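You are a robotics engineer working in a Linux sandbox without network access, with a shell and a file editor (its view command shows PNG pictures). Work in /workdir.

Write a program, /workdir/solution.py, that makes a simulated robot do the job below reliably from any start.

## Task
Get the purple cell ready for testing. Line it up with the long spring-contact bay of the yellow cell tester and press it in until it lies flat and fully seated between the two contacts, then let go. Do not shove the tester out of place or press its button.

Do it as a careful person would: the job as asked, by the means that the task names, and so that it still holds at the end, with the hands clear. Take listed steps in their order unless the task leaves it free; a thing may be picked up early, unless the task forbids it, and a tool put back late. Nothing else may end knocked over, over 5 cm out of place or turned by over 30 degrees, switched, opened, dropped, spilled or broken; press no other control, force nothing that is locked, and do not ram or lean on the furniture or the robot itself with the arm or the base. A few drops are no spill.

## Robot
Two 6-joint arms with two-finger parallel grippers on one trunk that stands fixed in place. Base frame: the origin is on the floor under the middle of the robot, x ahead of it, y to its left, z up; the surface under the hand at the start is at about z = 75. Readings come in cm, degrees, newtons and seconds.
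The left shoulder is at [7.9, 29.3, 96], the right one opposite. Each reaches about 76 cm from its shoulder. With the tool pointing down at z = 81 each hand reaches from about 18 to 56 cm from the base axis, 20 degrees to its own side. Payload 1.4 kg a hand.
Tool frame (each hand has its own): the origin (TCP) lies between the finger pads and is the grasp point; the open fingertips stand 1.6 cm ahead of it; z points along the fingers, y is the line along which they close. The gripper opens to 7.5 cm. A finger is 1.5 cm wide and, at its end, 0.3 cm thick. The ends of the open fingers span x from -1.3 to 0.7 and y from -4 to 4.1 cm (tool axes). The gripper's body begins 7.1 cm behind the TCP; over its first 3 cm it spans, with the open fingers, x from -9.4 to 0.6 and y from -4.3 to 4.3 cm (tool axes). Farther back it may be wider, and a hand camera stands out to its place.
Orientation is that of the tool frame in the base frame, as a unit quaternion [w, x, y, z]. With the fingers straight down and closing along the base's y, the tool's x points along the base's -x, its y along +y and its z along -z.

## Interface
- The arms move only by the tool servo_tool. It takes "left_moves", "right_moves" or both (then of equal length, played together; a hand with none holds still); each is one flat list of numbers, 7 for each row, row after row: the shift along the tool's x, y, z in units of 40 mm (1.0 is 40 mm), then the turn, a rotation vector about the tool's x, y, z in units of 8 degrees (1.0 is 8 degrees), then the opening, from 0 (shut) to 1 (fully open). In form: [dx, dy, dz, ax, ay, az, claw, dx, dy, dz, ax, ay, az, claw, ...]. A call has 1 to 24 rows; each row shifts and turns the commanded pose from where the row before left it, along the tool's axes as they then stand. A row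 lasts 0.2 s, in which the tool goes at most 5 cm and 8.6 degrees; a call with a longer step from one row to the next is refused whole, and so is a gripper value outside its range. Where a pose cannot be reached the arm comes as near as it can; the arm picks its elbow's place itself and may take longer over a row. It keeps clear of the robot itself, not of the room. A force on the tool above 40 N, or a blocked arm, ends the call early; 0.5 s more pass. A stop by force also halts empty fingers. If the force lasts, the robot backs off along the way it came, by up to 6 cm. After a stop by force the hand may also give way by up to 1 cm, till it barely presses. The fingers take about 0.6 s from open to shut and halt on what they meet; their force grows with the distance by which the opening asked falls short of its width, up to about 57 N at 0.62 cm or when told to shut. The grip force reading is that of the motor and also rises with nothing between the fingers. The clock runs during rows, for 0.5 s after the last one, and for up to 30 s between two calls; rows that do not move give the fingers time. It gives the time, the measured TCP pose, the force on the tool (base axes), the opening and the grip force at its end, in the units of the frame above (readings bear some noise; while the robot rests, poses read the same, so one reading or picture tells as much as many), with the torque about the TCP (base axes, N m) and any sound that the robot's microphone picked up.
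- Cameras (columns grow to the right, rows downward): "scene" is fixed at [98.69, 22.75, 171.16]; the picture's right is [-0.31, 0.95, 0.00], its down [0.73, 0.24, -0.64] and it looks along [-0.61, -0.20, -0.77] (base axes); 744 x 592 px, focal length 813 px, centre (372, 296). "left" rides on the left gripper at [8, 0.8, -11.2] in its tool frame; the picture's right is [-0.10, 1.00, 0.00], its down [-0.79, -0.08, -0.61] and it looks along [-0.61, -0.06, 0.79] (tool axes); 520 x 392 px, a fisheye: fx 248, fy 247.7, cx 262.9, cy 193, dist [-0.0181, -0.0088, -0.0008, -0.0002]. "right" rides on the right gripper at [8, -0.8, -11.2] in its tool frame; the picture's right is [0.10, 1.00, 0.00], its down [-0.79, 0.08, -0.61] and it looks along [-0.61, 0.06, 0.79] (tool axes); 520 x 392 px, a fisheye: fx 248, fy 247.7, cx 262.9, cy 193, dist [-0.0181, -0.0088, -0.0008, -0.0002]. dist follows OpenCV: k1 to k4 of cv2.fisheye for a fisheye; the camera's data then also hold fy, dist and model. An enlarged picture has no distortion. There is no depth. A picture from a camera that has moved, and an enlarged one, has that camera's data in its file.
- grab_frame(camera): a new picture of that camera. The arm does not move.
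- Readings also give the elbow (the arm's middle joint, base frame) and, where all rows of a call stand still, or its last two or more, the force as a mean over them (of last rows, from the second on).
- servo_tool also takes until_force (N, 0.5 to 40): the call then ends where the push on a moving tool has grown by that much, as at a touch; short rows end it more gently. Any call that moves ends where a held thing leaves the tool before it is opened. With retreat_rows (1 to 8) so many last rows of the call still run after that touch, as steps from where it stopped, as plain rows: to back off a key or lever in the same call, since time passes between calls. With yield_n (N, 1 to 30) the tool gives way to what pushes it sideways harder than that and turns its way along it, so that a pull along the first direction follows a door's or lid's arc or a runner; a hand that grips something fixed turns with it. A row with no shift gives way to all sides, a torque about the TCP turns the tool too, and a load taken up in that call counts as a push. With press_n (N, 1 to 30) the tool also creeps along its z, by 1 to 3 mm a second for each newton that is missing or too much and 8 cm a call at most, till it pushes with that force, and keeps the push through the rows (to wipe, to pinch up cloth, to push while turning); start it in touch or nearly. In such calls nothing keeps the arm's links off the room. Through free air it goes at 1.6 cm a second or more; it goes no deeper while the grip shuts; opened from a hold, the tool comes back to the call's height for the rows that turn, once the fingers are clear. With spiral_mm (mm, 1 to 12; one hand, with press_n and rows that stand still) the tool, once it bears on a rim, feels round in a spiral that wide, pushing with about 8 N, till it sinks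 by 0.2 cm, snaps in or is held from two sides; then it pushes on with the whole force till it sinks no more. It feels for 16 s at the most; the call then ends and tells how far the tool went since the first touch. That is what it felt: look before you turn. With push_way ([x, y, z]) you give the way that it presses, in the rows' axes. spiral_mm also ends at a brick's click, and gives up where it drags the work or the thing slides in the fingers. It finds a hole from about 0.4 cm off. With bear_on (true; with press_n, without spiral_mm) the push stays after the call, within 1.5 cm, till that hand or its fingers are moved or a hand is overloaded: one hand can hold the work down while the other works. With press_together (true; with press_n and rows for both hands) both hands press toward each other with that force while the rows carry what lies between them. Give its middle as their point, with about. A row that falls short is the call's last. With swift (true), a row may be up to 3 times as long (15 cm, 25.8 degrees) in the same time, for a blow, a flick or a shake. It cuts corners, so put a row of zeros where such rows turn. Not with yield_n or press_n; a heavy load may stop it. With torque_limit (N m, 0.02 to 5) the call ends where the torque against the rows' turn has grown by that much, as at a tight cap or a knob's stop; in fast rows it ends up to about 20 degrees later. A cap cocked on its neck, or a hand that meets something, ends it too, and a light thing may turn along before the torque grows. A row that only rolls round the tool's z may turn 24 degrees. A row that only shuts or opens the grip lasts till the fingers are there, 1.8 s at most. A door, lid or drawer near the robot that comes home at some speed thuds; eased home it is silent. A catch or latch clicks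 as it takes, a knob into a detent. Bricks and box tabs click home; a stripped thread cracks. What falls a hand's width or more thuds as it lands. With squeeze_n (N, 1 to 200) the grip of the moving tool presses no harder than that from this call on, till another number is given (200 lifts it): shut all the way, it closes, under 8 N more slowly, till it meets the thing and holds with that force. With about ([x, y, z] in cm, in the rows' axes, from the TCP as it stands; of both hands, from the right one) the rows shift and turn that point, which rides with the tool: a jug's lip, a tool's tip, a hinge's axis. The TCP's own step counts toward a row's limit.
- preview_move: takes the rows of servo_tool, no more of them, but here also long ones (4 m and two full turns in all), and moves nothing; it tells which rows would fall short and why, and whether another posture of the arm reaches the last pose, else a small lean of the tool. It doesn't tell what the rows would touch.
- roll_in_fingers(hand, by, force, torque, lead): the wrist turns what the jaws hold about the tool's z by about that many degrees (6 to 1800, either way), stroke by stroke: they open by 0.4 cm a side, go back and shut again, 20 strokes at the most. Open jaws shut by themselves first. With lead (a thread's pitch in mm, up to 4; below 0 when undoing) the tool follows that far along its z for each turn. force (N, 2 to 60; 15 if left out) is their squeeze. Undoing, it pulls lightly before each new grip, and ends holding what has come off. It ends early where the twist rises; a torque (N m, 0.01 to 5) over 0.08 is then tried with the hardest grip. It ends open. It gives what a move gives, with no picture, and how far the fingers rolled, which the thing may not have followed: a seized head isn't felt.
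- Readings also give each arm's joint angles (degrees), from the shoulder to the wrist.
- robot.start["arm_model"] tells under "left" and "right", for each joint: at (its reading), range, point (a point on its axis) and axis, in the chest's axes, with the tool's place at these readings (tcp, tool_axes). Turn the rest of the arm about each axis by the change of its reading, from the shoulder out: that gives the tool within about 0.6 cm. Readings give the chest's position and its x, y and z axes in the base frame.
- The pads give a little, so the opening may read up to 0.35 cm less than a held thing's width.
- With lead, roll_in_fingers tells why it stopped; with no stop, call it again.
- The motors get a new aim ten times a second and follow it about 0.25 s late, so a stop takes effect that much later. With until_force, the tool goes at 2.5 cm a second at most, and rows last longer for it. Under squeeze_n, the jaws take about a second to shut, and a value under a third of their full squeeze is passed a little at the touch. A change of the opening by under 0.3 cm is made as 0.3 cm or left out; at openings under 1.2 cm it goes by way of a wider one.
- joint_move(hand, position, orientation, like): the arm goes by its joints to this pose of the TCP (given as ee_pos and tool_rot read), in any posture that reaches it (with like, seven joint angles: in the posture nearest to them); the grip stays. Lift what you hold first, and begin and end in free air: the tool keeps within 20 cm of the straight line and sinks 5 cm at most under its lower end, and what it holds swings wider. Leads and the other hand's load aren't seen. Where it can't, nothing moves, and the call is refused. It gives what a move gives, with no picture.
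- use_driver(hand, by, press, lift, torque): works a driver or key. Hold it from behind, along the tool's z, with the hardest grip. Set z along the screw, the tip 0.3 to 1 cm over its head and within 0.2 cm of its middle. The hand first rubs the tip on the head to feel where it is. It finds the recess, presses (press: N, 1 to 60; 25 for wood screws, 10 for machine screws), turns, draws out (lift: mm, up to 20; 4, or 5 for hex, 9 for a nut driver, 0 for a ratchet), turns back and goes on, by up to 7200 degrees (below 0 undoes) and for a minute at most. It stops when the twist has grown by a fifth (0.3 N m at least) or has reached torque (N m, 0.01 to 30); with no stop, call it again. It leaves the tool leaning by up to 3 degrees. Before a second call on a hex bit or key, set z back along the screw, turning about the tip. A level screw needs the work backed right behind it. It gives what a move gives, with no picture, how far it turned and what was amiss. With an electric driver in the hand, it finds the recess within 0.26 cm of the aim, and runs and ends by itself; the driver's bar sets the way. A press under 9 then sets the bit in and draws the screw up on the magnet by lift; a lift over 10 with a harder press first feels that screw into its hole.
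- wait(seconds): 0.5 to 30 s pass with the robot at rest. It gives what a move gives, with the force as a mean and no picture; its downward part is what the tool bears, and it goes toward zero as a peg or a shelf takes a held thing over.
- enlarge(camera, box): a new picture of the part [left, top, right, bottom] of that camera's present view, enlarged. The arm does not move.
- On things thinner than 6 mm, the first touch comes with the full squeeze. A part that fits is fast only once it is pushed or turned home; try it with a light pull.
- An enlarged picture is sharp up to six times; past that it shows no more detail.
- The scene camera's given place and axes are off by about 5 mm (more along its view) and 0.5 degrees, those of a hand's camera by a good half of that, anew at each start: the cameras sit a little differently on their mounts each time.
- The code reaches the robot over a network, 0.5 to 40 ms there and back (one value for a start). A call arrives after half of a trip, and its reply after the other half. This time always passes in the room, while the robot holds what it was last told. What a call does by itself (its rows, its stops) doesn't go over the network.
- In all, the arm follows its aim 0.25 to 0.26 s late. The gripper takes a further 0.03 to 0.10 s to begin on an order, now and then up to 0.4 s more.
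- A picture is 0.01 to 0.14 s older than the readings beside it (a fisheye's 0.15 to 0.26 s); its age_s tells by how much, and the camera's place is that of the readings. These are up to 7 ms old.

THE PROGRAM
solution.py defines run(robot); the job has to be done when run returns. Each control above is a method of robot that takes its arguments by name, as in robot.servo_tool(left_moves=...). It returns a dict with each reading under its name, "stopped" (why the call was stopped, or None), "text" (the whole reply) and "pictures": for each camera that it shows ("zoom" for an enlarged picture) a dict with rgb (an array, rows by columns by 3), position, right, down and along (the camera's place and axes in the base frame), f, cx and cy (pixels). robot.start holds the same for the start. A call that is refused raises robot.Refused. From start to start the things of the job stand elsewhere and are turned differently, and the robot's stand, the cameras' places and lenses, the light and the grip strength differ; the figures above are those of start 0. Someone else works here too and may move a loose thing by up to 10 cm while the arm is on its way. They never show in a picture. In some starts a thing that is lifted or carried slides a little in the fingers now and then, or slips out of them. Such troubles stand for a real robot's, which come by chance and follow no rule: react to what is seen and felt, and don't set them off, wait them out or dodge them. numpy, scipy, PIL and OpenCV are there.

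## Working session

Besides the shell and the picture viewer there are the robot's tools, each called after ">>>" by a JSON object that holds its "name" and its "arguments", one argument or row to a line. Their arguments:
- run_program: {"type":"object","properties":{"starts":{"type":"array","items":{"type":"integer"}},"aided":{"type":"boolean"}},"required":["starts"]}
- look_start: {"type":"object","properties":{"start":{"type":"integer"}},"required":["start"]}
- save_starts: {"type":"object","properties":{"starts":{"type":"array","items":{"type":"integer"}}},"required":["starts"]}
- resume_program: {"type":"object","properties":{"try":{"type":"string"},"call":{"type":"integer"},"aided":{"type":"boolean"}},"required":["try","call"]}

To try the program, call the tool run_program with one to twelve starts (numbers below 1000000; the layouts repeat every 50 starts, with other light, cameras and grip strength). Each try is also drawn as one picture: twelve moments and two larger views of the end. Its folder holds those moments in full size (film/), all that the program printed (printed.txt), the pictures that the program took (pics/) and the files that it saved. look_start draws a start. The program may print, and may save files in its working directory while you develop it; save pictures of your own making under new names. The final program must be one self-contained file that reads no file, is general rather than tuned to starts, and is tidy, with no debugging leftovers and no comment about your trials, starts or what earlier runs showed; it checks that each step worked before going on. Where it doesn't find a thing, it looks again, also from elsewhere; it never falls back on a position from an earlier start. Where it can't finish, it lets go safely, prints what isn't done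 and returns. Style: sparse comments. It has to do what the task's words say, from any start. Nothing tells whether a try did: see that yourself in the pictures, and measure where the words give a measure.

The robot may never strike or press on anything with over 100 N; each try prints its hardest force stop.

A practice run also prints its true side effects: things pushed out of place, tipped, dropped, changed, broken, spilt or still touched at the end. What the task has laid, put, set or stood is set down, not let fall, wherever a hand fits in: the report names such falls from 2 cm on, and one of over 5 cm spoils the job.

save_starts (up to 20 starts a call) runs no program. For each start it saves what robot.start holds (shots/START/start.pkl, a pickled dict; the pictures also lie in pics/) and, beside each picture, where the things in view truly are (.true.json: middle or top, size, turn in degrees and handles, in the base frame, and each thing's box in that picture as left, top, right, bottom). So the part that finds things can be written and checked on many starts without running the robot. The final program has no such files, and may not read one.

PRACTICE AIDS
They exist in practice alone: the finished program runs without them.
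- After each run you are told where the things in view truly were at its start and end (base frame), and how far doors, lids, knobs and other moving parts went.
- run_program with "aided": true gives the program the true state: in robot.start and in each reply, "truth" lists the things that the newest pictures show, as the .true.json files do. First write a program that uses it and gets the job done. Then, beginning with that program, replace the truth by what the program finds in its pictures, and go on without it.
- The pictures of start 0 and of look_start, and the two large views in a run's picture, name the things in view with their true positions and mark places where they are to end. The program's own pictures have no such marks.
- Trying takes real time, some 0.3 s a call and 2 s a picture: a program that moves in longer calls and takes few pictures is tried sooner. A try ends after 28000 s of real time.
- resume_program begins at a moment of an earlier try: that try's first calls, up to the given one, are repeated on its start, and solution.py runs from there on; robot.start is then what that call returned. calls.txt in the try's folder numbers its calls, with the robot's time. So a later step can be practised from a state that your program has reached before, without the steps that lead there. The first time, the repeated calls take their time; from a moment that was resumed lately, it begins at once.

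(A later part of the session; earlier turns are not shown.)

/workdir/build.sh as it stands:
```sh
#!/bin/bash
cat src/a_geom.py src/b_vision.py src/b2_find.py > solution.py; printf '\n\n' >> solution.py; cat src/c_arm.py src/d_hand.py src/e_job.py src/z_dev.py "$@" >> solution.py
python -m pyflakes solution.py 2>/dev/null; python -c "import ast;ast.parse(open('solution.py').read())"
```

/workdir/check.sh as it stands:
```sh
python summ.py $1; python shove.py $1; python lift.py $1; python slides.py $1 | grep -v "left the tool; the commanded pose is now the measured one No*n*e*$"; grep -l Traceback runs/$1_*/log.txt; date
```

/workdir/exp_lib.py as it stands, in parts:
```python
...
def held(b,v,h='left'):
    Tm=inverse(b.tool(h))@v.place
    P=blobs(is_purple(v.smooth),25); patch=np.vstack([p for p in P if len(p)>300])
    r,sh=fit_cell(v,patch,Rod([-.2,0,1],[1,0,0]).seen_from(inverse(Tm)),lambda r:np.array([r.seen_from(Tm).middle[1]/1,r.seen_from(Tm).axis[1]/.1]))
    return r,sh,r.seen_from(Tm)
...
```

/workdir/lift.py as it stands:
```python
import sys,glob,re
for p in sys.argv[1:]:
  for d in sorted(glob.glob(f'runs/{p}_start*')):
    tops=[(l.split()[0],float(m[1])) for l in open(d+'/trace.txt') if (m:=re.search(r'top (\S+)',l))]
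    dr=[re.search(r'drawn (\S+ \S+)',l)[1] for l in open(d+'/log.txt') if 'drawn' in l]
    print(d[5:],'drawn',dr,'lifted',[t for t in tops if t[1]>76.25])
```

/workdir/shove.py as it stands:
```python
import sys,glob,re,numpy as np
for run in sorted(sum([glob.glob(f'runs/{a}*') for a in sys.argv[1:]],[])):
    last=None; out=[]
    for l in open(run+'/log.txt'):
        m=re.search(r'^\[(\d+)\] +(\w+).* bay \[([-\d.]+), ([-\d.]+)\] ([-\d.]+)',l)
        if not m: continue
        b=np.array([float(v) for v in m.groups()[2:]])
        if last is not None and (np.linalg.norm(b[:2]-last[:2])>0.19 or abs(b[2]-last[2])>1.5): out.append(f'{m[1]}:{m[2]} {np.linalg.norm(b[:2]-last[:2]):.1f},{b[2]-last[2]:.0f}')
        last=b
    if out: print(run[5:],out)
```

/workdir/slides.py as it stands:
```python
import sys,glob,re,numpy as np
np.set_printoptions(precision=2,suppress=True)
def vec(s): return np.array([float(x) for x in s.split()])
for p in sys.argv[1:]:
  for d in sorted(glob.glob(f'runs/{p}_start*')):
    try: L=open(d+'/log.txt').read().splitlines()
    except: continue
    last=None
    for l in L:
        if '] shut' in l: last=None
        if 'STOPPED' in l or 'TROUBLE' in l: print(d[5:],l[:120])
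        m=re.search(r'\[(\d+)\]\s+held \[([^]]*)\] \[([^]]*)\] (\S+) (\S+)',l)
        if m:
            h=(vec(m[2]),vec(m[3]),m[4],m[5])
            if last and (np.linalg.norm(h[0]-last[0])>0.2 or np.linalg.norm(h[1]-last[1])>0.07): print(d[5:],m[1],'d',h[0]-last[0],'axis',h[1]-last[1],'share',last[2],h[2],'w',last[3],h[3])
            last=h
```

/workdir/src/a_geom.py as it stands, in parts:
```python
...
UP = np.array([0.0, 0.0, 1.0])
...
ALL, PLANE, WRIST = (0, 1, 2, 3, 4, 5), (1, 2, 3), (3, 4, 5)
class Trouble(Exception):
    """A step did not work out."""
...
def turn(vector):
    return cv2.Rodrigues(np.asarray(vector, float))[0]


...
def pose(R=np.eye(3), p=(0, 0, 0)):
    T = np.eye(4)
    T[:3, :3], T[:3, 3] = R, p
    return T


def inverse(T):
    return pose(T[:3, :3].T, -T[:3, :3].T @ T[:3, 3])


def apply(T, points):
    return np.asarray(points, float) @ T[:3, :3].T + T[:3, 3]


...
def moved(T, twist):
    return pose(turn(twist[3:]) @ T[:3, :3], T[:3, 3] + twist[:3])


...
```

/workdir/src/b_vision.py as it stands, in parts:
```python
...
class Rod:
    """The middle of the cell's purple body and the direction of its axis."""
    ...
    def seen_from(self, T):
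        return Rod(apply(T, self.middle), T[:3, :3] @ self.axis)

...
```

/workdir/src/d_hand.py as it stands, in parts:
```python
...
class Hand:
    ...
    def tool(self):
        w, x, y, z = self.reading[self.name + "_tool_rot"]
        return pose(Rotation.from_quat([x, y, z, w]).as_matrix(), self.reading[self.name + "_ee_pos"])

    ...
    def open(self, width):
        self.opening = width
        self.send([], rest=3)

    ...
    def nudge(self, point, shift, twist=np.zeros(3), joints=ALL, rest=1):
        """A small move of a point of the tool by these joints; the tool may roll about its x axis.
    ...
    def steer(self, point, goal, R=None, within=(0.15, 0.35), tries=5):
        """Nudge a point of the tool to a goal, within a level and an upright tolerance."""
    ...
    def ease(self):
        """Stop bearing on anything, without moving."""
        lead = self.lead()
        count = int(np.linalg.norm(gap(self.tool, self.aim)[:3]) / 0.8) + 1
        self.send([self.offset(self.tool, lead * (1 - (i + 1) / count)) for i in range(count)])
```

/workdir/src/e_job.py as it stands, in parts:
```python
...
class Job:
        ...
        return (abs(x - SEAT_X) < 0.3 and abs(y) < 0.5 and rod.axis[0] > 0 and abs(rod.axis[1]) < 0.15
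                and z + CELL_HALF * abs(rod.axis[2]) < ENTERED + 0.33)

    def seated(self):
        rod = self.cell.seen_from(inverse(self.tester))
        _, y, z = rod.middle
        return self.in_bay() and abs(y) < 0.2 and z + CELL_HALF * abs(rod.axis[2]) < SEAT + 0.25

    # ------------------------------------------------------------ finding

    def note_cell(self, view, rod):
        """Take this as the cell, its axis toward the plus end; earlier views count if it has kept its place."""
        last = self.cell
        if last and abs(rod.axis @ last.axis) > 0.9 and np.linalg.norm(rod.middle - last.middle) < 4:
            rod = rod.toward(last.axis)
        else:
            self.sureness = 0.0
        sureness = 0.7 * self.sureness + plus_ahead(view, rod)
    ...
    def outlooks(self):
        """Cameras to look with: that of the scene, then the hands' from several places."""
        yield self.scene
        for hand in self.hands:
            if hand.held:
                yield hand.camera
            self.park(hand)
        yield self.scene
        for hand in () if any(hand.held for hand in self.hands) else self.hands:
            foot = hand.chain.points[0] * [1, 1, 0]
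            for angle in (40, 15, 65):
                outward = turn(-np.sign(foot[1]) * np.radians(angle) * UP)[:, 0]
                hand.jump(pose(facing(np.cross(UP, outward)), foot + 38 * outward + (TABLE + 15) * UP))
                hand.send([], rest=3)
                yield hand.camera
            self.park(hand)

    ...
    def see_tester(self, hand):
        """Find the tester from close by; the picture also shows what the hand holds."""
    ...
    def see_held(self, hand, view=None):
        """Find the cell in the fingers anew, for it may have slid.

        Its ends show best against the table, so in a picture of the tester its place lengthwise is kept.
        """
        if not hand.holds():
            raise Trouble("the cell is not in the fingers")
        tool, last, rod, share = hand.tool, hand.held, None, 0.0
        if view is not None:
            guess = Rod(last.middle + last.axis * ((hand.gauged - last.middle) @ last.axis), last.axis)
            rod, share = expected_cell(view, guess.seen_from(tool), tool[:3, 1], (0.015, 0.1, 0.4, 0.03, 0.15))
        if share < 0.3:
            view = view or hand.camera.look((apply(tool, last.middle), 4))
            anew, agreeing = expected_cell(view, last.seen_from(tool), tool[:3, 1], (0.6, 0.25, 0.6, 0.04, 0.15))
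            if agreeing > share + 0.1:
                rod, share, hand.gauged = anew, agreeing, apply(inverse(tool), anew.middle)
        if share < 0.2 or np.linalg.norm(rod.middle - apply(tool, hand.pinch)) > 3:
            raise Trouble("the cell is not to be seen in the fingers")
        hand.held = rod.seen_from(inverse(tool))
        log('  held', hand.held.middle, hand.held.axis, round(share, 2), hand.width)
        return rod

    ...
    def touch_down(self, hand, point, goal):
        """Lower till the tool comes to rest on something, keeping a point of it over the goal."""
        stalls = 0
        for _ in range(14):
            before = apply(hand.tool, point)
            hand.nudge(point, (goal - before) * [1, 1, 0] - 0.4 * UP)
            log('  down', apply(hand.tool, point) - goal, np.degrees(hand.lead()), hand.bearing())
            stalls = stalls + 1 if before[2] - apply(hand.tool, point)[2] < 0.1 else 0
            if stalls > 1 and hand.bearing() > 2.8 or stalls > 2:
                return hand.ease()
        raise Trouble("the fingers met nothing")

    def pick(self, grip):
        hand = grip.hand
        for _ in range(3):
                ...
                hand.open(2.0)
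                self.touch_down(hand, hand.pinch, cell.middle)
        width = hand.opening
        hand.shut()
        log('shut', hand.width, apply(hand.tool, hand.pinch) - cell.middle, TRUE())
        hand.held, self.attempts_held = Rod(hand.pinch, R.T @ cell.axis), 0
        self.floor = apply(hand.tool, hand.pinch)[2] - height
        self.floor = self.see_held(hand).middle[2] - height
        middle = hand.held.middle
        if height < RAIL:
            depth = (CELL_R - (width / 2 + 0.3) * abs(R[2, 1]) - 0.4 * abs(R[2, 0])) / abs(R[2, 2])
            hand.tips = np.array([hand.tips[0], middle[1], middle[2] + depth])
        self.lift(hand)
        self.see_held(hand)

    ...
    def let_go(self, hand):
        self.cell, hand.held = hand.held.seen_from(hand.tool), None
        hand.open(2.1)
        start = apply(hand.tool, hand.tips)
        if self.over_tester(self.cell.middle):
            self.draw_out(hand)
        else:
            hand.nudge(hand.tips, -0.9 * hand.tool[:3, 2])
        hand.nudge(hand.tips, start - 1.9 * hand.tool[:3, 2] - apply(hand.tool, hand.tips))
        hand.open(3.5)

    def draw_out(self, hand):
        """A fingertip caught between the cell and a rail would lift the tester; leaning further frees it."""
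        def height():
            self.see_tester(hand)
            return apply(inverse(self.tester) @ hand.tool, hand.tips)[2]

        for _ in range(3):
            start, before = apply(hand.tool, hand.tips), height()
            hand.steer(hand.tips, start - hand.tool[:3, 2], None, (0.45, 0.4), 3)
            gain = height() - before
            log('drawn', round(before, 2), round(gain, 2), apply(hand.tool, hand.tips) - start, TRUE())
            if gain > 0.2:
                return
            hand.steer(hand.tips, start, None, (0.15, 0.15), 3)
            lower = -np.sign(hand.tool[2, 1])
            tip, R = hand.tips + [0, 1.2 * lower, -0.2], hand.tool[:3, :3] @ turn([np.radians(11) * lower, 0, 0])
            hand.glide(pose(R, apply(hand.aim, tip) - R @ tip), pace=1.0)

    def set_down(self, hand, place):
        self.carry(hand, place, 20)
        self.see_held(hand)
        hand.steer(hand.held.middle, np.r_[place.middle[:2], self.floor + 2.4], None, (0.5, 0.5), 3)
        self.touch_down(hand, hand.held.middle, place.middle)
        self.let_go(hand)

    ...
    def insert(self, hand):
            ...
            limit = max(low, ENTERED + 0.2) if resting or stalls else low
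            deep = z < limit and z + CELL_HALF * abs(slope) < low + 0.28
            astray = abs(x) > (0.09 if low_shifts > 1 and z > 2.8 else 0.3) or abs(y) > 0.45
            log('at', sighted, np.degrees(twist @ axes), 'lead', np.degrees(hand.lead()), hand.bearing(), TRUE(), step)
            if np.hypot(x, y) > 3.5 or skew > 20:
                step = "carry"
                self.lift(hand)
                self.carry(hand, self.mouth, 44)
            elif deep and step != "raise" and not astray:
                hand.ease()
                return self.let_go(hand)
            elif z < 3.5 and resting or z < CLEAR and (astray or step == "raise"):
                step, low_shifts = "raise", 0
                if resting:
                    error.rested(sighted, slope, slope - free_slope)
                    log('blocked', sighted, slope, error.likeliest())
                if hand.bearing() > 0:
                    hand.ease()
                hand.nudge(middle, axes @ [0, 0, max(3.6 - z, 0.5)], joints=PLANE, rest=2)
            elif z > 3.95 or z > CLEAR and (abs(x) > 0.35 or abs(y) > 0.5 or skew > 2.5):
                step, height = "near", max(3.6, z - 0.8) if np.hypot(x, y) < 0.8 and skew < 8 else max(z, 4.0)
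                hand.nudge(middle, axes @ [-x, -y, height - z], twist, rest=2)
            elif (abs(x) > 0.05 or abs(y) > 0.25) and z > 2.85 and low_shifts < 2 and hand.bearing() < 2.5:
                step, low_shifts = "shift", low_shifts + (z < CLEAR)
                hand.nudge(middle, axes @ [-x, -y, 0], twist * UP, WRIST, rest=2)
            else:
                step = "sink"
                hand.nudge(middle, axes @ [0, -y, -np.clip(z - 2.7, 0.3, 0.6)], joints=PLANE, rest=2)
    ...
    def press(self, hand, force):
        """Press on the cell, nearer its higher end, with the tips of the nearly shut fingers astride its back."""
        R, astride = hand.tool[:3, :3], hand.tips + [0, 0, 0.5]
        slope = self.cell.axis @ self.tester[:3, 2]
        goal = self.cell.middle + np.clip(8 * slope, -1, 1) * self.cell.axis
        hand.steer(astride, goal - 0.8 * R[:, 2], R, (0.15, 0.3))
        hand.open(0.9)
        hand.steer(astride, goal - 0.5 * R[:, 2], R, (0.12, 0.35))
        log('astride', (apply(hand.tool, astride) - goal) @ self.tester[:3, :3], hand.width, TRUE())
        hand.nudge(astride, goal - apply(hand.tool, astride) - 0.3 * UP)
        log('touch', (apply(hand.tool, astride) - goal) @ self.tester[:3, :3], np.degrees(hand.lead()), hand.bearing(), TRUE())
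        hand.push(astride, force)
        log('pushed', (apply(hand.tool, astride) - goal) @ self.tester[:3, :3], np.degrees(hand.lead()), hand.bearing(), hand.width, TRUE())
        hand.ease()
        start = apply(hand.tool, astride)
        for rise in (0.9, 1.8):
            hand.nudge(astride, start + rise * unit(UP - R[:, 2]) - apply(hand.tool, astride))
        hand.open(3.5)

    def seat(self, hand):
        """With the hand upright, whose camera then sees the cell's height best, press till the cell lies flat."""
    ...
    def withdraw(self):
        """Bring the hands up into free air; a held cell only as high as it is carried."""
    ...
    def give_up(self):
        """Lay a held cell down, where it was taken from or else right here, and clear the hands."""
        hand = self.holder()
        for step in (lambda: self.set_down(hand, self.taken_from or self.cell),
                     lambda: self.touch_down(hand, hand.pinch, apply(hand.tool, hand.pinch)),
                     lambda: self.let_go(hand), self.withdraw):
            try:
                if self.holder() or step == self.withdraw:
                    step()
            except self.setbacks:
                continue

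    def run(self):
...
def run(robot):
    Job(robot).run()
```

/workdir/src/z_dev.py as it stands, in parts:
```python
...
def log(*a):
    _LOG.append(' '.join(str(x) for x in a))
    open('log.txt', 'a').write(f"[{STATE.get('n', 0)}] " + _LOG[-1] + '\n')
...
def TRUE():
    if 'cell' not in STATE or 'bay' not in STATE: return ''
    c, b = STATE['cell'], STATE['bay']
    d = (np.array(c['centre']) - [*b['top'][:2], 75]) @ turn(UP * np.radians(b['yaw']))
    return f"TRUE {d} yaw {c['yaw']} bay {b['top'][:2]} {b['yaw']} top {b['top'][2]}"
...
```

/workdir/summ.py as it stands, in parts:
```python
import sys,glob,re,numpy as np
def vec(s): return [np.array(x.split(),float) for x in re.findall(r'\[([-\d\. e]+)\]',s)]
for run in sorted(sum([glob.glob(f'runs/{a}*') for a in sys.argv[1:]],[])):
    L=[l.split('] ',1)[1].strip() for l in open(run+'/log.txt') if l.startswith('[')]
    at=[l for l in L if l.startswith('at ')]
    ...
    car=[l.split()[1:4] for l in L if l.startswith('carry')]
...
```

View /tmp/m.png

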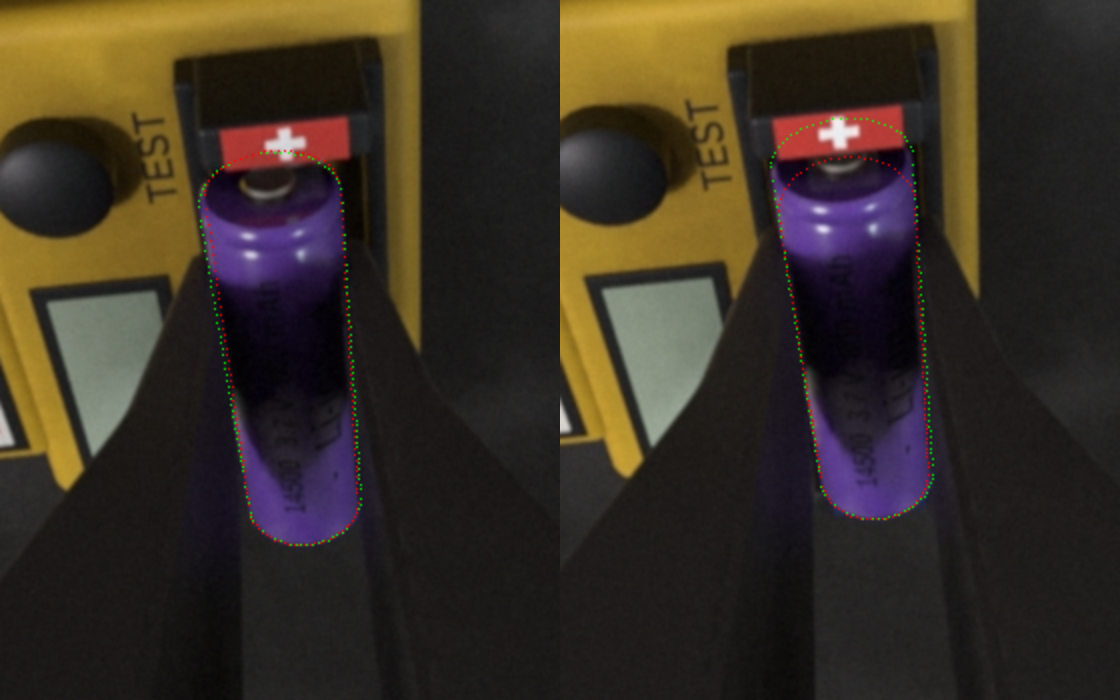

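```bash
cd /workdir && python - <<'E'
p='src/e_job.py'; s=open(p).read()
def rep(a,b):
    global s
    assert s.count(a)==1,(s.count(a),a)
    s=s.replace(a,b)
rep('''    # ------------------------------------------------------------ finding
''','''    def sunk(self, hand):
        """Whether the held cell is down between the posts."""
        x, y, z = apply(inverse(self.tester) @ hand.tool, hand.held.middle)
        return np.hypot(x, y) < 1 and z < 2.85

    # ------------------------------------------------------------ finding
''')
rep('''(0.015, 0.1, 0.4, 0.03, 0.15))
''','''(0.015, 0.1, 0.4, 0.03, 0.15))
            share += 0.15 * (share > 0 and self.sunk(hand))  # a post then hides one end
''')
rep('''        middle = hand.held.middle
        start = apply(hand.tool, middle)
        if start[2] < self.floor''','''        middle = hand.held.middle
        if self.sunk(hand) and not self.comes_free(hand, middle, UP):
            self.let_go(hand)
            raise Trouble("the contacts hold the cell")
        start = apply(hand.tool, middle)
        if start[2] < self.floor''')
rep('''        self.cell, hand.held = hand.held.seen_from(hand.tool), None
        hand.open(2.1)''','''        if hand.held:
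            self.cell, hand.held = hand.held.seen_from(hand.tool), None
        hand.open(2.1)''')
old=s[s.index('    def draw_out'):s.index('            lower = -np.sign')]
rep(old,'''    def comes_free(self, hand, point, way):
        """Draw a point of the tool up by a centimetre; if the light tester comes along, set it down again."""
        def height():
            self.see_tester(hand)
            return apply(inverse(self.tester) @ hand.tool, point)[2]

        start, before = apply(hand.tool, point), height()
        hand.steer(point, start + way, None, (0.45, 0.4), 3)
        free = height() > before + 0.2
        log('drawn', round(before, 2), round(apply(inverse(self.tester) @ hand.tool, point)[2] - before, 2), apply(hand.tool, point) - start, TRUE())
        if not free:
            hand.steer(point, start, None, (0.15, 0.15), 3)
            self.see_tester(hand)
        return free

    def draw_out(self, hand):
        """A fingertip may be caught between the cell and a rail; leaning further frees it."""
        for _ in range(3):
            if self.comes_free(hand, hand.tips, -hand.tool[:3, 2]):
                return
''')
rep('''            elif deep and step != "raise" and not astray:''','''            elif deep and step != "raise" and abs(y) < 0.45:''')
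rep('''                hand.nudge(middle, axes @ [0, 0, max(3.6 - z, 0.5)], joints=PLANE, rest=2)
''','''                if not self.sunk(hand):
                    hand.nudge(middle, axes @ [0, 0, max(3.6 - z, 0.5)], joints=PLANE, rest=2)
                elif not self.comes_free(hand, middle, UP):
                    return self.let_go(hand)
''')
rep('''hand.tips + [0, 0, 0.5]''','''hand.tips + [0, 0, 0.55]''')
rep('''        hand.open(0.9)''','''        hand.open(0.7)''')
rep('''        hand.ease()
        start = apply(hand.tool, astride)
''','''        hand.ease()
        if hand.width > 1.05:  # the fingers have slid down round the cell
            return self.let_go(hand)
        start = apply(hand.tool, astride)
''')
rep('''        for step in (lambda: self.set_down(hand, self.taken_from or self.cell),''','''        for step in (self.withdraw, lambda: self.set_down(hand, self.taken_from or self.cell),''')
open(p,'w').write(s)
E
cat > /tmp/wedge.py <<'E'
_sunk_once = {}
_lg = Job.let_go
def _lg2(self, hand):
    if hand.held and not _sunk_once and self.sunk(hand):
        _sunk_once['x'] = 1
        hand.nudge(hand.held.middle, -0.3 * UP); hand.ease(); self.see_tester(hand)
        log('FORCED trouble while sunk', TRUE())
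        raise Trouble('forced')
    return _lg(self, hand)
Job.let_go = _lg2
E
./build.sh
```

```text
(no output)
```

>>> {"name": "run_program", "arguments": {
  "starts": [164,155,101,108],
  "aided": true
}}

```text
start 164: the program ran to its end; ended at 76 s after 66 calls; force stops 0; side effects: none; picture: runs/041_start164/film.png
truly, at the start (base frame, cm): lithium cell middle [31.2, -9.0, 75.7], turned -147.0 degrees; tester bay top [45.3, 4.2, 76.2], turned 45.0 degrees; left pad reverse key middle [39.0, -20.6, 77.5], slid to -0.0 (shut 0.0, open 0.2); left pad outer key middle [41.0, -20.4, 77.5], slid to -0.0 (shut 0.0, open 0.2); left pad inner key middle [39.1, -22.4, 77.5], slid to -0.0 (shut 0.0, open 0.2); lithium cell middle [35.9, -22.1, 75.9], turned -129.0 degrees; remote control lid middle [37.5, -23.4, 77.0], turned to -0.0 degrees (shut 0.0, open 125.0); right pad reverse key middle [34.9, -25.7, 77.5], slid to -0.0 (shut 0.0, open 0.2); left pad forward key middle [41.1, -22.3, 77.5], slid to -0.0 (shut 0.0, open 0.2); test button middle [45.0, 7.4, 76.5], slid to -0.0 (shut 0.0, open 0.2); cell tester middle [43.5, 6.0, 76.2], turned 45.0 degrees; right pad inner key middle [36.7, -25.7, 77.5], slid to -0.0 (shut 0.0, open 0.2); remote control middle [37.6, -23.5, 76.0], turned -129.0 degrees; right pad outer key middle [35.1, -27.5, 77.5], slid to -0.0 (shut 0.0, open 0.2); right pad forward key middle [36.9, -27.5, 77.5], slid to -0.0 (shut 0.0, open 0.2); near small motor flag middle [36.0, -31.3, 75.8], turned to -0.0 degrees (shut 0.0, open 360.0)
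truly, at the end (base frame, cm): lithium cell middle [45.3, 4.1, 76.9], turned 45.0 degrees; tester bay top [45.3, 4.1, 76.2], turned 45.0 degrees; test button middle [45.0, 7.3, 76.5], slid to -0.0 (shut 0.0, open 0.2); cell tester middle [43.5, 6.0, 76.2], turned 45.0 degrees; craft stick offcut middle [58.5, 5.4, 75.1], turned -35.0 degrees; craft stick middle [54.8, -7.4, 75.1], turned -132.0 degrees; craft stick middle [57.2, -6.0, 75.1], turned -125.0 degrees; craft stick middle [60.5, -1.7, 75.1], turned -127.0 degrees; craft stick middle [59.6, -4.6, 75.1], turned -132.0 degrees; right pad outer key middle [35.1, -27.5, 77.5], slid to -0.0 (shut 0.0, open 0.2); lithium cell middle [18.4, -41.8, 76.1], turned -134.0 degrees; right pad reverse key middle [34.9, -25.7, 77.5], slid to -0.0 (shut 0.0, open 0.2); near gear motor middle [35.4, -33.5, 75.5], turned 71.0 degrees; cell tray middle [20.2, -43.5, 75.7], turned -135.0 degrees; right pad forward key middle [36.9, -27.5, 77.5], slid to -0.0 (shut 0.0, open 0.2); near small motor flag middle [36.0, -31.3, 75.8], turned to -0.0 degrees (shut 0.0, open 360.0)
truly, parts that move: left pad reverse key slides from 0 (shut) to 2 (open) mm: -0 at the start, -0 to -0 on the way, -0 at the end; left pad outer key slides from 0 (shut) to 2 (open) mm: -0 at the start, -0 to -0 on the way, -0 at the end; left pad inner key slides from 0 (shut) to 2 (open) mm: -0 at the start, -0 to -0 on the way, -0 at the end; remote control lid turns from 0 (shut) to 125 (open) degrees: -0 at the start, -0 to -0 on the way, -0 at the end; right pad reverse key slides from 0 (shut) to 2 (open) mm: -0 at the start, -0 to -0 on the way, -0 at the end; left pad forward key slides from 0 (shut) to 2 (open) mm: -0 at the start, -0 to -0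 on the way, -0 at the end; test button slides from 0 (shut) to 2 (open) mm: -0 at the start, -0 to -0 on the way, -0 at the end; right pad inner key slides from 0 (shut) to 2 (open) mm: -0 at the start, -0 to -0 on the way, -0 at the end
The cell is seated in the tester.
TRUE [0.  0.  1.9] yaw 45.0 bay [45.3, 4.1] 45.0 top 76.2

start 155: the program ran to its end; ended at 74 s after 61 calls; force stops 0; side effects: none; picture: runs/041_start155/film.png
truly, at the start (base frame, cm): lithium cell middle [31.4, -11.7, 75.7], turned 64.0 degrees; tester bay top [45.3, 4.2, 76.2], turned 45.0 degrees; test button middle [45.0, 7.4, 76.5], slid to -0.0 (shut 0.0, open 0.2); cell tester middle [43.5, 6.0, 76.2], turned 45.0 degrees; left pad reverse key middle [39.0, -20.6, 77.5], slid to -0.0 (shut 0.0, open 0.2); right pad reverse key middle [34.9, -25.7, 77.5], slid to -0.0 (shut 0.0, open 0.2); left pad inner key middle [39.1, -22.4, 77.5], slid to -0.0 (shut 0.0, open 0.2); remote control lid middle [37.5, -23.4, 77.0], turned to -0.0 degrees (shut 0.0, open 125.0); right pad inner key middle [36.7, -25.7, 77.5], slid to -0.0 (shut 0.0, open 0.2); lithium cell middle [35.9, -22.1, 75.9], turned -129.0 degrees; left pad outer key middle [41.0, -20.4, 77.5], slid to -0.0 (shut 0.0, open 0.2); right pad outer key middle [35.1, -27.5, 77.5], slid to -0.0 (shut 0.0, open 0.2); left pad forward key middle [41.1, -22.3, 77.5], slid to -0.0 (shut 0.0, open 0.2); right pad forward key middle [36.9, -27.5, 77.5], slid to -0.0 (shut 0.0, open 0.2); remote control middle [37.6, -23.5, 76.0], turned -129.0 degrees; near small motor flag middle [36.0, -31.3, 75.8], turned to -0.0 degrees (shut 0.0, open 360.0)
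truly, at the end (base frame, cm): lithium cell middle [45.4, 4.1, 76.9], turned 46.0 degrees; tester bay top [45.3, 4.2, 76.2], turned 45.0 degrees; test button middle [45.0, 7.4, 76.5], slid to -0.0 (shut 0.0, open 0.2); cell tester middle [43.5, 6.0, 76.2], turned 45.0 degrees; craft stick offcut middle [58.5, 5.4, 75.1], turned -35.0 degrees; craft stick middle [54.8, -7.4, 75.1], turned -132.0 degrees; craft stick middle [57.2, -6.0, 75.1], turned -125.0 degrees; craft stick middle [60.5, -1.7, 75.1], turned -127.0 degrees; craft stick middle [59.6, -4.6, 75.1], turned -132.0 degrees; right pad outer key middle [35.1, -27.5, 77.5], slid to -0.0 (shut 0.0, open 0.2); lithium cell middle [18.4, -41.8, 76.1], turned -134.0 degrees; right pad reverse key middle [34.9, -25.7, 77.5], slid to -0.0 (shut 0.0, open 0.2); near gear motor middle [35.4, -33.5, 75.5], turned 71.0 degrees; right pad forward key middle [36.9, -27.5, 77.5], slid to -0.0 (shut 0.0, open 0.2); cell tray middle [20.2, -43.5, 75.7], turned -135.0 degrees; near small motor flag middle [36.0, -31.3, 75.8], turned to -0.0 degrees (shut 0.0, open 360.0)
truly, parts that move: test button slides from 0 (shut) to 2 (open) mm: -0 at the start, -0 to -0 on the way, -0 at the end; left pad reverse key slides from 0 (shut) to 2 (open) mm: -0 at the start, -0 to -0 on the way, -0 at the end; right pad reverse key slides from 0 (shut) to 2 (open) mm: -0 at the start, -0 to -0 on the way, -0 at the end; left pad inner key slides from 0 (shut) to 2 (open) mm: -0 at the start, -0 to -0 on the way, -0 at the end; remote control lid turns from 0 (shut) to 125 (open) degrees: -0 at the start, -0 to -0 on the way, -0 at the end; right pad inner key slides from 0 (shut) to 2 (open) mm: -0 at the start, -0 to -0 on the way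, -0 at the end; left pad outer key slides from 0 (shut) to 2 (open) mm: -0 at the start, -0 to -0 on the way, -0 at the end; right pad outer key slides from 0 (shut) to 2 (open) mm: -0 at the start, -0 to -0 on the way, -0 at the end
The cell is seated in the tester.
TRUE [ 0.   -0.14  1.9 ] yaw 46.0 bay [45.3, 4.2] 45.0 top 76.2

start 101: the program ran to its end; ended at 172 s after 134 calls; force stops 0; side effects: none; picture: runs/041_start101/film.png
truly, at the start (base frame, cm): lithium cell middle [44.5, -8.1, 75.7], turned 131.0 degrees; tester bay top [59.5, 4.2, 76.2], turned 45.0 degrees; right pad reverse key middle [49.0, -25.7, 77.5], slid to -0.0 (shut 0.0, open 0.2); lithium cell middle [50.0, -22.1, 75.9], turned -129.0 degrees; right pad outer key middle [49.2, -27.5, 77.5], slid to -0.0 (shut 0.0, open 0.2); right pad inner key middle [50.8, -25.6, 77.5], slid to -0.0 (shut 0.0, open 0.2); remote control lid middle [51.7, -23.4, 77.0], turned to -0.0 degrees (shut 0.0, open 125.0); left pad reverse key middle [53.2, -20.5, 77.5], slid to -0.0 (shut 0.0, open 0.2); left pad inner key middle [53.3, -22.4, 77.5], slid to -0.0 (shut 0.0, open 0.2); right pad forward key middle [51.1, -27.5, 77.5], slid to -0.0 (shut 0.0, open 0.2); remote control middle [51.7, -23.5, 76.0], turned -129.0 degrees; cell tester middle [57.6, 6.0, 76.2], turned 45.0 degrees; left pad outer key middle [55.2, -20.4, 77.5], slid to -0.0 (shut 0.0, open 0.2); test button middle [59.1, 7.4, 76.5], slid to -0.0 (shut 0.0, open 0.2); left pad forward key middle [55.2, -22.3, 77.5], slid to -0.0 (shut 0.0, open 0.2); near gear motor flag middle [47.5, -32.7, 75.5], turned to 0.0 degrees (shut 0.0, open 360.0)
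truly, at the end (base frame, cm): lithium cell middle [59.4, 4.2, 76.9], turned 45.0 degrees; tester bay top [59.4, 4.2, 76.2], turned 45.0 degrees; test button middle [59.1, 7.4, 76.5], slid to -0.0 (shut 0.0, open 0.2); cell tester middle [57.6, 6.0, 76.2], turned 45.0 degrees; craft stick middle [68.9, -7.4, 75.1], turned -132.0 degrees; craft stick middle [71.3, -6.0, 75.1], turned -125.0 degrees; craft stick middle [74.7, -1.7, 75.1], turned -127.0 degrees; craft stick middle [73.8, -4.6, 75.1], turned -132.0 degrees; lithium cell middle [32.6, -41.8, 76.1], turned -134.0 degrees; spare motor middle [23.0, -45.6, 75.8], turned -75.0 degrees; cell tray middle [34.3, -43.5, 75.7], turned -135.0 degrees; solder coil middle [24.8, -51.6, 75.4], turned -135.0 degrees; left pad outer key middle [55.2, -20.4, 77.5], slid to -0.0 (shut 0.0, open 0.2); left pad reverse key middle [53.2, -20.5, 77.5], slid to -0.0 (shut 0.0, open 0.2); spare motor middle [16.3, -53.0, 75.8], turned -155.0 degrees; cardboard plate middle [84.1, 6.4, 75.1], turned -131.0 degrees
truly, parts that move: right pad reverse key slides from 0 (shut) to 2 (open) mm: -0 at the start, -0 to -0 on the way, -0 at the end; right pad outer key slides from 0 (shut) to 2 (open) mm: -0 at the start, -0 to -0 on the way, -0 at the end; right pad inner key slides from 0 (shut) to 2 (open) mm: -0 at the start, -0 to -0 on the way, -0 at the end; remote control lid turns from 0 (shut) to 125 (open) degrees: -0 at the start, -0 to -0 on the way, -0 at the end; left pad reverse key slides from 0 (shut) to 2 (open) mm: -0 at the start, -0 to -0 on the way, -0 at the end; left pad inner key slides from 0 (shut) to 2 (open) mm: -0 at the start, -0 to -0 on the way, -0 at the end; right pad forward key slides from 0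 (shut) to 2 (open) mm: -0 at the start, -0 to -0 on the way, -0 at the end; left pad outer key slides from 0 (shut) to 2 (open) mm: -0 at the start, -0 to -0 on the way, -0 at the end
The cell is seated in the tester.
TRUE [0.  0.  1.9] yaw 45.0 bay [59.4, 4.2] 45.0 top 76.2

start 108: the program ran to its end; ended at 74 s after 61 calls; force stops 0; side effects: none; picture: runs/041_start108/film.png
truly, at the start (base frame, cm): lithium cell middle [41.7, -9.3, 75.7], turned 62.0 degrees; tester bay top [55.9, 0.6, 76.2], turned 45.0 degrees; right pad reverse key middle [45.5, -29.2, 77.5], slid to -0.0 (shut 0.0, open 0.2); lithium cell middle [46.5, -25.7, 75.9], turned -129.0 degrees; left pad reverse key middle [49.7, -24.1, 77.5], slid to -0.0 (shut 0.0, open 0.2); right pad outer key middle [45.7, -31.1, 77.5], slid to -0.0 (shut 0.0, open 0.2); remote control lid middle [48.1, -26.9, 77.0], turned to -0.0 degrees (shut 0.0, open 125.0); right pad inner key middle [47.3, -29.2, 77.5], slid to -0.0 (shut 0.0, open 0.2); left pad inner key middle [49.7, -25.9, 77.5], slid to -0.0 (shut 0.0, open 0.2); right pad forward key middle [47.6, -31.0, 77.5], slid to -0.0 (shut 0.0, open 0.2); left pad outer key middle [51.6, -23.9, 77.5], slid to -0.0 (shut 0.0, open 0.2); remote control middle [48.2, -27.1, 76.0], turned -129.0 degrees; left pad forward key middle [51.7, -25.8, 77.5], slid to -0.0 (shut 0.0, open 0.2); near gear motor flag middle [43.9, -36.2, 75.5], turned to 0.0 degrees (shut 0.0, open 360.0); near small motor flag middle [46.6, -34.9, 75.8], turned to -0.0 degrees (shut 0.0, open 360.0); near small motor middle [47.0, -35.2, 75.8], turned 53.0 degrees
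truly, at the end (base frame, cm): lithium cell middle [55.9, 0.6, 76.9], turned 45.0 degrees; tester bay top [55.9, 0.6, 76.2], turned 45.0 degrees; test button middle [55.6, 3.8, 76.5], slid to -0.0 (shut 0.0, open 0.2); cell tester middle [54.1, 2.5, 76.2], turned 45.0 degrees; craft stick middle [71.1, -5.2, 75.1], turned -127.0 degrees; craft stick middle [70.2, -8.1, 75.1], turned -132.0 degrees; lithium cell middle [29.0, -45.3, 76.1], turned -134.0 degrees; cell tray middle [30.8, -47.0, 75.7], turned -135.0 degrees; spare motor middle [19.4, -49.2, 75.8], turned -75.0 degrees; left pad outer key middle [51.6, -23.9, 77.5], slid to -0.0 (shut 0.0, open 0.2); left pad reverse key middle [49.7, -24.1, 77.5], slid to -0.0 (shut 0.0, open 0.2); right pad outer key middle [45.7, -31.1, 77.5], slid to -0.0 (shut 0.0, open 0.2); right pad reverse key middle [45.5, -29.2, 77.5], slid to -0.0 (shut 0.0, open 0.2); near gear motor flag middle [43.9, -36.2, 75.5], turned to 0.0 degrees (shut 0.0, open 360.0); left pad forward key middle [51.7, -25.8, 77.5], slid to -0.0 (shut 0.0, open 0.2); cardboard plate middle [80.6, 2.8, 75.1], turned -131.0 degrees
truly, parts that move: right pad reverse key slides from 0 (shut) to 2 (open) mm: -0 at the start, -0 to -0 on the way, -0 at the end; left pad reverse key slides from 0 (shut) to 2 (open) mm: -0 at the start, -0 to -0 on the way, -0 at the end; right pad outer key slides from 0 (shut) to 2 (open) mm: -0 at the start, -0 to -0 on the way, -0 at the end; remote control lid turns from 0 (shut) to 125 (open) degrees: -0 at the start, -0 to -0 on the way, -0 at the end; right pad inner key slides from 0 (shut) to 2 (open) mm: -0 at the start, -0 to -0 on the way, -0 at the end; left pad inner key slides from 0 (shut) to 2 (open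) mm: -0 at the start, -0 to -0 on the way, -0 at the end; right pad forward key slides from 0 (shut) to 2 (open) mm: -0 at the start, -0 to -0 on the way, -0 at the end; left pad outer key slides from 0 (shut) to 2 (open) mm: -0 at the start, -0 to -0 on the way, -0 at the end
The cell is seated in the tester.
TRUE [0.  0.  1.9] yaw 45.0 bay [55.9, 0.6] 45.0 top 76.2
```

```bash
cd /workdir && ./check.sh 041 | cut -c1-160; grep -h "astride\|touch\|pushed" runs/041_*/log.txt | sed 's/TRUE.*//' | cut -c1-130; cat > /tmp/re164.py <<'E'
def _run(robot):
    job = Job(robot); hand = job.hands[0]
    hand.opening = 0; hand.aim = moved(hand.tool, np.r_[0.05, -0.05, -0.66, np.radians([0.15, 0.09, -0.06])])
    hand.held = Rod([-0.33, 0.24, 0.39], [0.98, 0, -0.18]); hand.gauged = hand.held.middle
    hand.tips = np.array([-0.3, 0.15, 0.86]); job.floor = 76.2
    job.tester = pose(turn(np.radians(45) * UP), apply(hand.tool, hand.held.middle) - 2.4 * UP)
    job.cell = hand.held.seen_from(hand.tool); job.sureness = 4
    cell = job.see_held(hand, job.see_tester(hand))
    log('sighted', apply(inverse(job.tester), cell.middle), job.sunk(hand), TRUE())
    hand.ease()
    job.run()
E
./build.sh /tmp/re164.py
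```

```text
041_start101 looks 6 blocked 0 picks 3 press 1 trouble 1 err [ 0.02 -0.02 -0.09] grip [1, -24, -6] minshare 0.55
041_start108 looks 6 blocked 0 picks 1 press 1 trouble 0 err [-0.01 -0.04 -0.04] grip [-1, 20, -6] minshare 0.59
041_start155 looks 5 blocked 0 picks 1 press 1 trouble 0 err [-0.01  0.04 -0.03] grip [1, 0, -12] minshare 0.57
041_start164 looks 10 blocked 0 picks 1 press 1 trouble 0 err [ 0.11 -0.01  0.1 ] grip [1, 0, -6] minshare 0.55
041_start101 drawn ['2.05 0.79'] lifted []
041_start108 drawn ['2.2 0.87'] lifted []
041_start155 drawn ['1.78 0.96'] lifted []
041_start164 drawn ['1.82 0.88'] lifted []
041_start101 33 d [0.08 0.03 0.2 ] axis [0. 0. 0.] share 0.62 0.64 w 1.29 1.29
041_start101 [69] TROUBLE the left arm did not finish a move (stopped in row 4 (left hand): the held thing left the tool; the command
041_start101 98 d [0.02 0.04 0.21] axis [0.01 0.   0.02] share 0.58 0.58 w 1.29 1.29
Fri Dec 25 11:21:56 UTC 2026
[126] astride [-0.09  0.12  0.16] 0.6 
[127] touch [-0.02  0.06 -0.15] [-0.03  0.65  0.49 -0.8  -0.29 -0.17] 1.2 
[128] pushed [-0.21  0.47 -1.24] [ 0.05  2.91  5.82  5.81 -1.43  0.99] 13.21 0.63 
[53] astride [0.05 0.21 0.4 ] 0.72 
[54] touch [ 0.05 -0.07  0.04] [ 0.02  1.07 -0.38  0.   -0.26  0.27] 0.9 
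[55] pushed [ 0.13  0.5  -1.21] [ 0.03  3.12  4.99  5.51  3.43 -1.46] 12.63 0.76 
[53] astride [-0.12 -0.05  0.61] 0.85 
[54] touch [-0.06  0.11 -0.22] [ 0.19  0.94 -0.18  0.04 -0.06  0.16] 1.5 
[55] pushed [-0.26  0.32 -1.01] [ 0.07  3.66  2.64  0.34 -2.64  0.09] 12.22 0.63 
[58] astride [ 0.1  -0.03  0.83] 0.66 
[59] touch [-0.07  0.05 -0.03] [ 0.25  0.99  0.18 -0.2   0.22  0.1 ] 2.1 
[60] pushed [-0.22  0.21 -0.87] [ 0.25  3.58  3.17  0.16 -2.44  0.17] 12.6 0.7 
```

>>> {"name": "resume_program", "arguments": {
  "try": "040_start164",
  "call": 135,
  "aided": true
}}

```text
start 164: the program ran to its end; ended at 159 s after 37 calls; force stops 0; side effects: none; picture: runs/042_start164/film.png
truly, at the start (base frame, cm): lithium cell middle [31.2, -9.0, 75.7], turned -147.0 degrees; tester bay top [45.3, 4.2, 76.2], turned 45.0 degrees; left pad reverse key middle [39.0, -20.6, 77.5], slid to -0.0 (shut 0.0, open 0.2); left pad outer key middle [41.0, -20.4, 77.5], slid to -0.0 (shut 0.0, open 0.2); left pad inner key middle [39.1, -22.4, 77.5], slid to -0.0 (shut 0.0, open 0.2); lithium cell middle [35.9, -22.1, 75.9], turned -129.0 degrees; remote control lid middle [37.5, -23.4, 77.0], turned to -0.0 degrees (shut 0.0, open 125.0); right pad reverse key middle [34.9, -25.7, 77.5], slid to -0.0 (shut 0.0, open 0.2); left pad forward key middle [41.1, -22.3, 77.5], slid to -0.0 (shut 0.0, open 0.2); test button middle [45.0, 7.4, 76.5], slid to -0.0 (shut 0.0, open 0.2); cell tester middle [43.5, 6.0, 76.2], turned 45.0 degrees; right pad inner key middle [36.7, -25.7, 77.5], slid to -0.0 (shut 0.0, open 0.2); remote control middle [37.6, -23.5, 76.0], turned -129.0 degrees; right pad outer key middle [35.1, -27.5, 77.5], slid to -0.0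 (shut 0.0, open 0.2); right pad forward key middle [36.9, -27.5, 77.5], slid to -0.0 (shut 0.0, open 0.2); near small motor flag middle [36.0, -31.3, 75.8], turned to -0.0 degrees (shut 0.0, open 360.0)
truly, at the end (base frame, cm): lithium cell middle [45.4, 4.1, 76.9], turned 45.0 degrees; tester bay top [45.4, 4.1, 76.2], turned 45.0 degrees; test button middle [45.0, 7.3, 76.5], slid to -0.0 (shut 0.0, open 0.2); cell tester middle [43.5, 5.9, 76.2], turned 45.0 degrees; craft stick offcut middle [58.5, 5.4, 75.1], turned -35.0 degrees; craft stick middle [54.8, -7.4, 75.1], turned -132.0 degrees; craft stick middle [57.2, -6.0, 75.1], turned -125.0 degrees; craft stick middle [60.5, -1.7, 75.1], turned -127.0 degrees; craft stick middle [59.6, -4.6, 75.1], turned -132.0 degrees; lithium cell middle [18.4, -41.8, 76.1], turned -134.0 degrees; right pad outer key middle [35.1, -27.5, 77.5], slid to -0.0 (shut 0.0, open 0.2); right pad reverse key middle [34.9, -25.7, 77.5], slid to -0.0 (shut 0.0, open 0.2); near gear motor middle [35.4, -33.5, 75.5], turned 71.0 degrees; cell tray middle [20.2, -43.5, 75.7], turned -135.0 degrees; right pad forward key middle [36.9, -27.5, 77.5], slid to -0.0 (shut 0.0, open 0.2); near small motor flag middle [36.0, -31.3, 75.8], turned to -0.0 degrees (shut 0.0, open 360.0)
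truly, parts that move: left pad reverse key slides from 0 (shut) to 2 (open) mm: -0 at the start, -0 to -0 on the way, -0 at the end; left pad outer key slides from 0 (shut) to 2 (open) mm: -0 at the start, -0 to -0 on the way, -0 at the end; left pad inner key slides from 0 (shut) to 2 (open) mm: -0 at the start, -0 to -0 on the way, -0 at the end; remote control lid turns from 0 (shut) to 125 (open) degrees: -0 at the start, -0 to -0 on the way, -0 at the end; right pad reverse key slides from 0 (shut) to 2 (open) mm: -0 at the start, -0 to -0 on the way, -0 at the end; left pad forward key slides from 0 (shut) to 2 (open) mm: -0 at the start, -0 to -0 on the way, -0 at the end; test button slides from 0 (shut) to 2 (open) mm: -0 at the start, -0 to -0 on the way, -0 at the end; right pad inner key slides from 0 (shut) to 2 (open) mm: -0 at the start, -0 to -0 on the way, -0 at the end
The cell is seated in the tester.
```

```bash
cd /workdir && grep -v "tester n\|POL" runs/042_start164/log.txt | cut -c1-170 | head -24; head -12 runs/042_start164/trace.txt | sed 's/ q \[[^]]*\]//' | cut -c1-190; cat > /tmp/re155.py <<'E'
def _run(robot):
    job = Job(robot); hand = job.hands[0]
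    hand.opening = 0.9; hand.aim = moved(hand.tool, np.r_[-2.33, 1.26, -3.37, np.radians([2.1, 6.01, 0.27])])
    hand.tips = np.array([-0.3, 0.05, 1.8]); job.floor = 75.3
    job.tester = pose(turn(np.radians(45) * UP), [45.0, 3.0, 75.3])
    job.cell = job.bay; job.sureness = 4
    hand.ease()
    log('width', hand.width)
    job.let_go(hand)
    job.seat(hand); job.withdraw()
E
./build.sh /tmp/re155.py
```

```text
[1]   held [-0.31  0.24  0.5 ] [ 0.99  0.01 -0.13] 0.43 1.29
[1] sighted [0.12 0.   2.45] True 
[5] drawn 2.46 0.05 [-0.05  0.11  0.92] 
[12] drawn 2.05 0.8 [0.01 0.13 0.88] 
[14] TROUBLE the contacts hold the cell 
[17] tester [45.53  4.16 75.  ] [ 0.71  0.71 -0.  ]
[18]   loose share 0.59
[18] cell [45.34  4.05 76.78] [ 0.7   0.71 -0.03] 4.0
[18] plan left 1 0 -6 None
[20]   free [-0.02  0.02  2.36] [ 1.    0.01 -0.03] 0.83
[20] cell [45.88  4.02 78.1 ] [ 0.73  0.68 -0.03] 4.0
[20] on tester [-0.06  0.01  2.27] [ 1.    0.   -0.06] 0.97 
[22]   free [-0.01  0.01  2.34] [ 1.    0.01 -0.05] 0.85
[22] cell [45.94  4.02 78.16] [ 0.73  0.68 -0.03] 4.1
[22] on tester [-0.06  0.01  2.28] [ 1.    0.01 -0.05] 0.96 
[24]   free [-0.01  0.01  2.34] [ 1.    0.   -0.05] 0.84
[24] cell [45.84  3.82 78.29] [ 0.73  0.68 -0.03] 4.2
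[24] on tester [-0.06  0.01  2.27] [ 1.    0.01 -0.05] 0.97 
[26] astride [0.08 0.09 0.67] 0.88 
[27] touch [ 0.04 -0.07  0.05] [ 0.14  1.09 -0.46  0.35 -0.07 -0.13] 0.8 
[28] pushed [-0.14  0.12 -0.69] [ 0.15  3.29  3.54 -0.17 -2.67  0.12] 12.56 0.8 
[33]   free [-0.15  0.01  1.94] [ 1.  -0.   0.1] 0.84
[33] cell [45.97  3.96 77.97] [0.73 0.68 0.02] 3.6
[33] on tester [-0.01  0.01  1.92] [ 1. -0. -0.] 0.96 
[2] l t 120.6 aim [46.09  4.47 78.68] gap [-0.03 -0.05 -0.04] [0. 0. 0.] F [1.1, -0.9, 0.0] w 1.29  
[4] l t 122.0 aim [46.3   4.33 80.42] gap [ 0.23 -0.3   0.78] [-0.67 -0.75  0.04] F [4.1, -2.0, -2.5] w 1.29  
[6] l t 123.5 aim [45.97  4.48 78.38] gap [-0.25  0.08 -0.68] [0.39 0.87 0.13] F [-0.2, 0.5, 2.0] w 1.29  
[7] l t 124.4 aim [45.93  4.69 78.05] gap [-0.19  0.18 -0.61] [ 0.62  0.45 -0.04] F [0.3, -0.9, 1.1] w 1.29  
[9] l t 125.8 aim [45.93  4.69 78.05] gap [-0.12  0.13 -0.58] [ 0.6   0.19 -0.02] F [-3.4, 1.2, 1.0] w 2.06  
[11] l t 127.2 aim [46.37  4.59 80.24] gap [ 0.32 -0.1   0.73] [-0.44 -0.95  0.02] F [1.1, 0.0, -1.3] w 2.06  
[13] l t 128.7 aim [46.47  4.64 81.22] gap [ 0.18 -0.02  0.68] [-0.6  -0.45 -0.05] F [1.9, -2.1, -1.5] w 2.06  
[14] l t 130.0 aim [46.47  4.64 81.22] gap [ 0.13 -0.01  0.56] [-0.48 -0.4   0.05] F [4.6, -3.0, -1.1] w 3.46  
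[15] l t 132.7 aim [44.73  5.73 89.56] gap [ 0.03 -0.06  0.93] [-0.67 -0.85  0.09] F [0.6, -0.3, -2.2] w 3.46  
[19] l t 135.7 aim [43.8   5.59 84.38] gap [-0.24 -0.07 -0.66] [ 0.56  0.39 -0.32] F [0.7, 0.4, 0.7] w 2.97  
[21] l t 138.8 aim [46.02  4.35 81.08] gap [ 0.03 -0.04 -0.46] [ 0.15  0.14 -0.48] F [-2.6, 1.7, 0.8] w 2.97  
[23] l t 141.4 aim [46.06  4.33 81.09] gap [-0.04 -0.05  0.05] [ 0.53 -0.41 -0.11] F [3.4, -1.1, 0.4] w 2.97  
```

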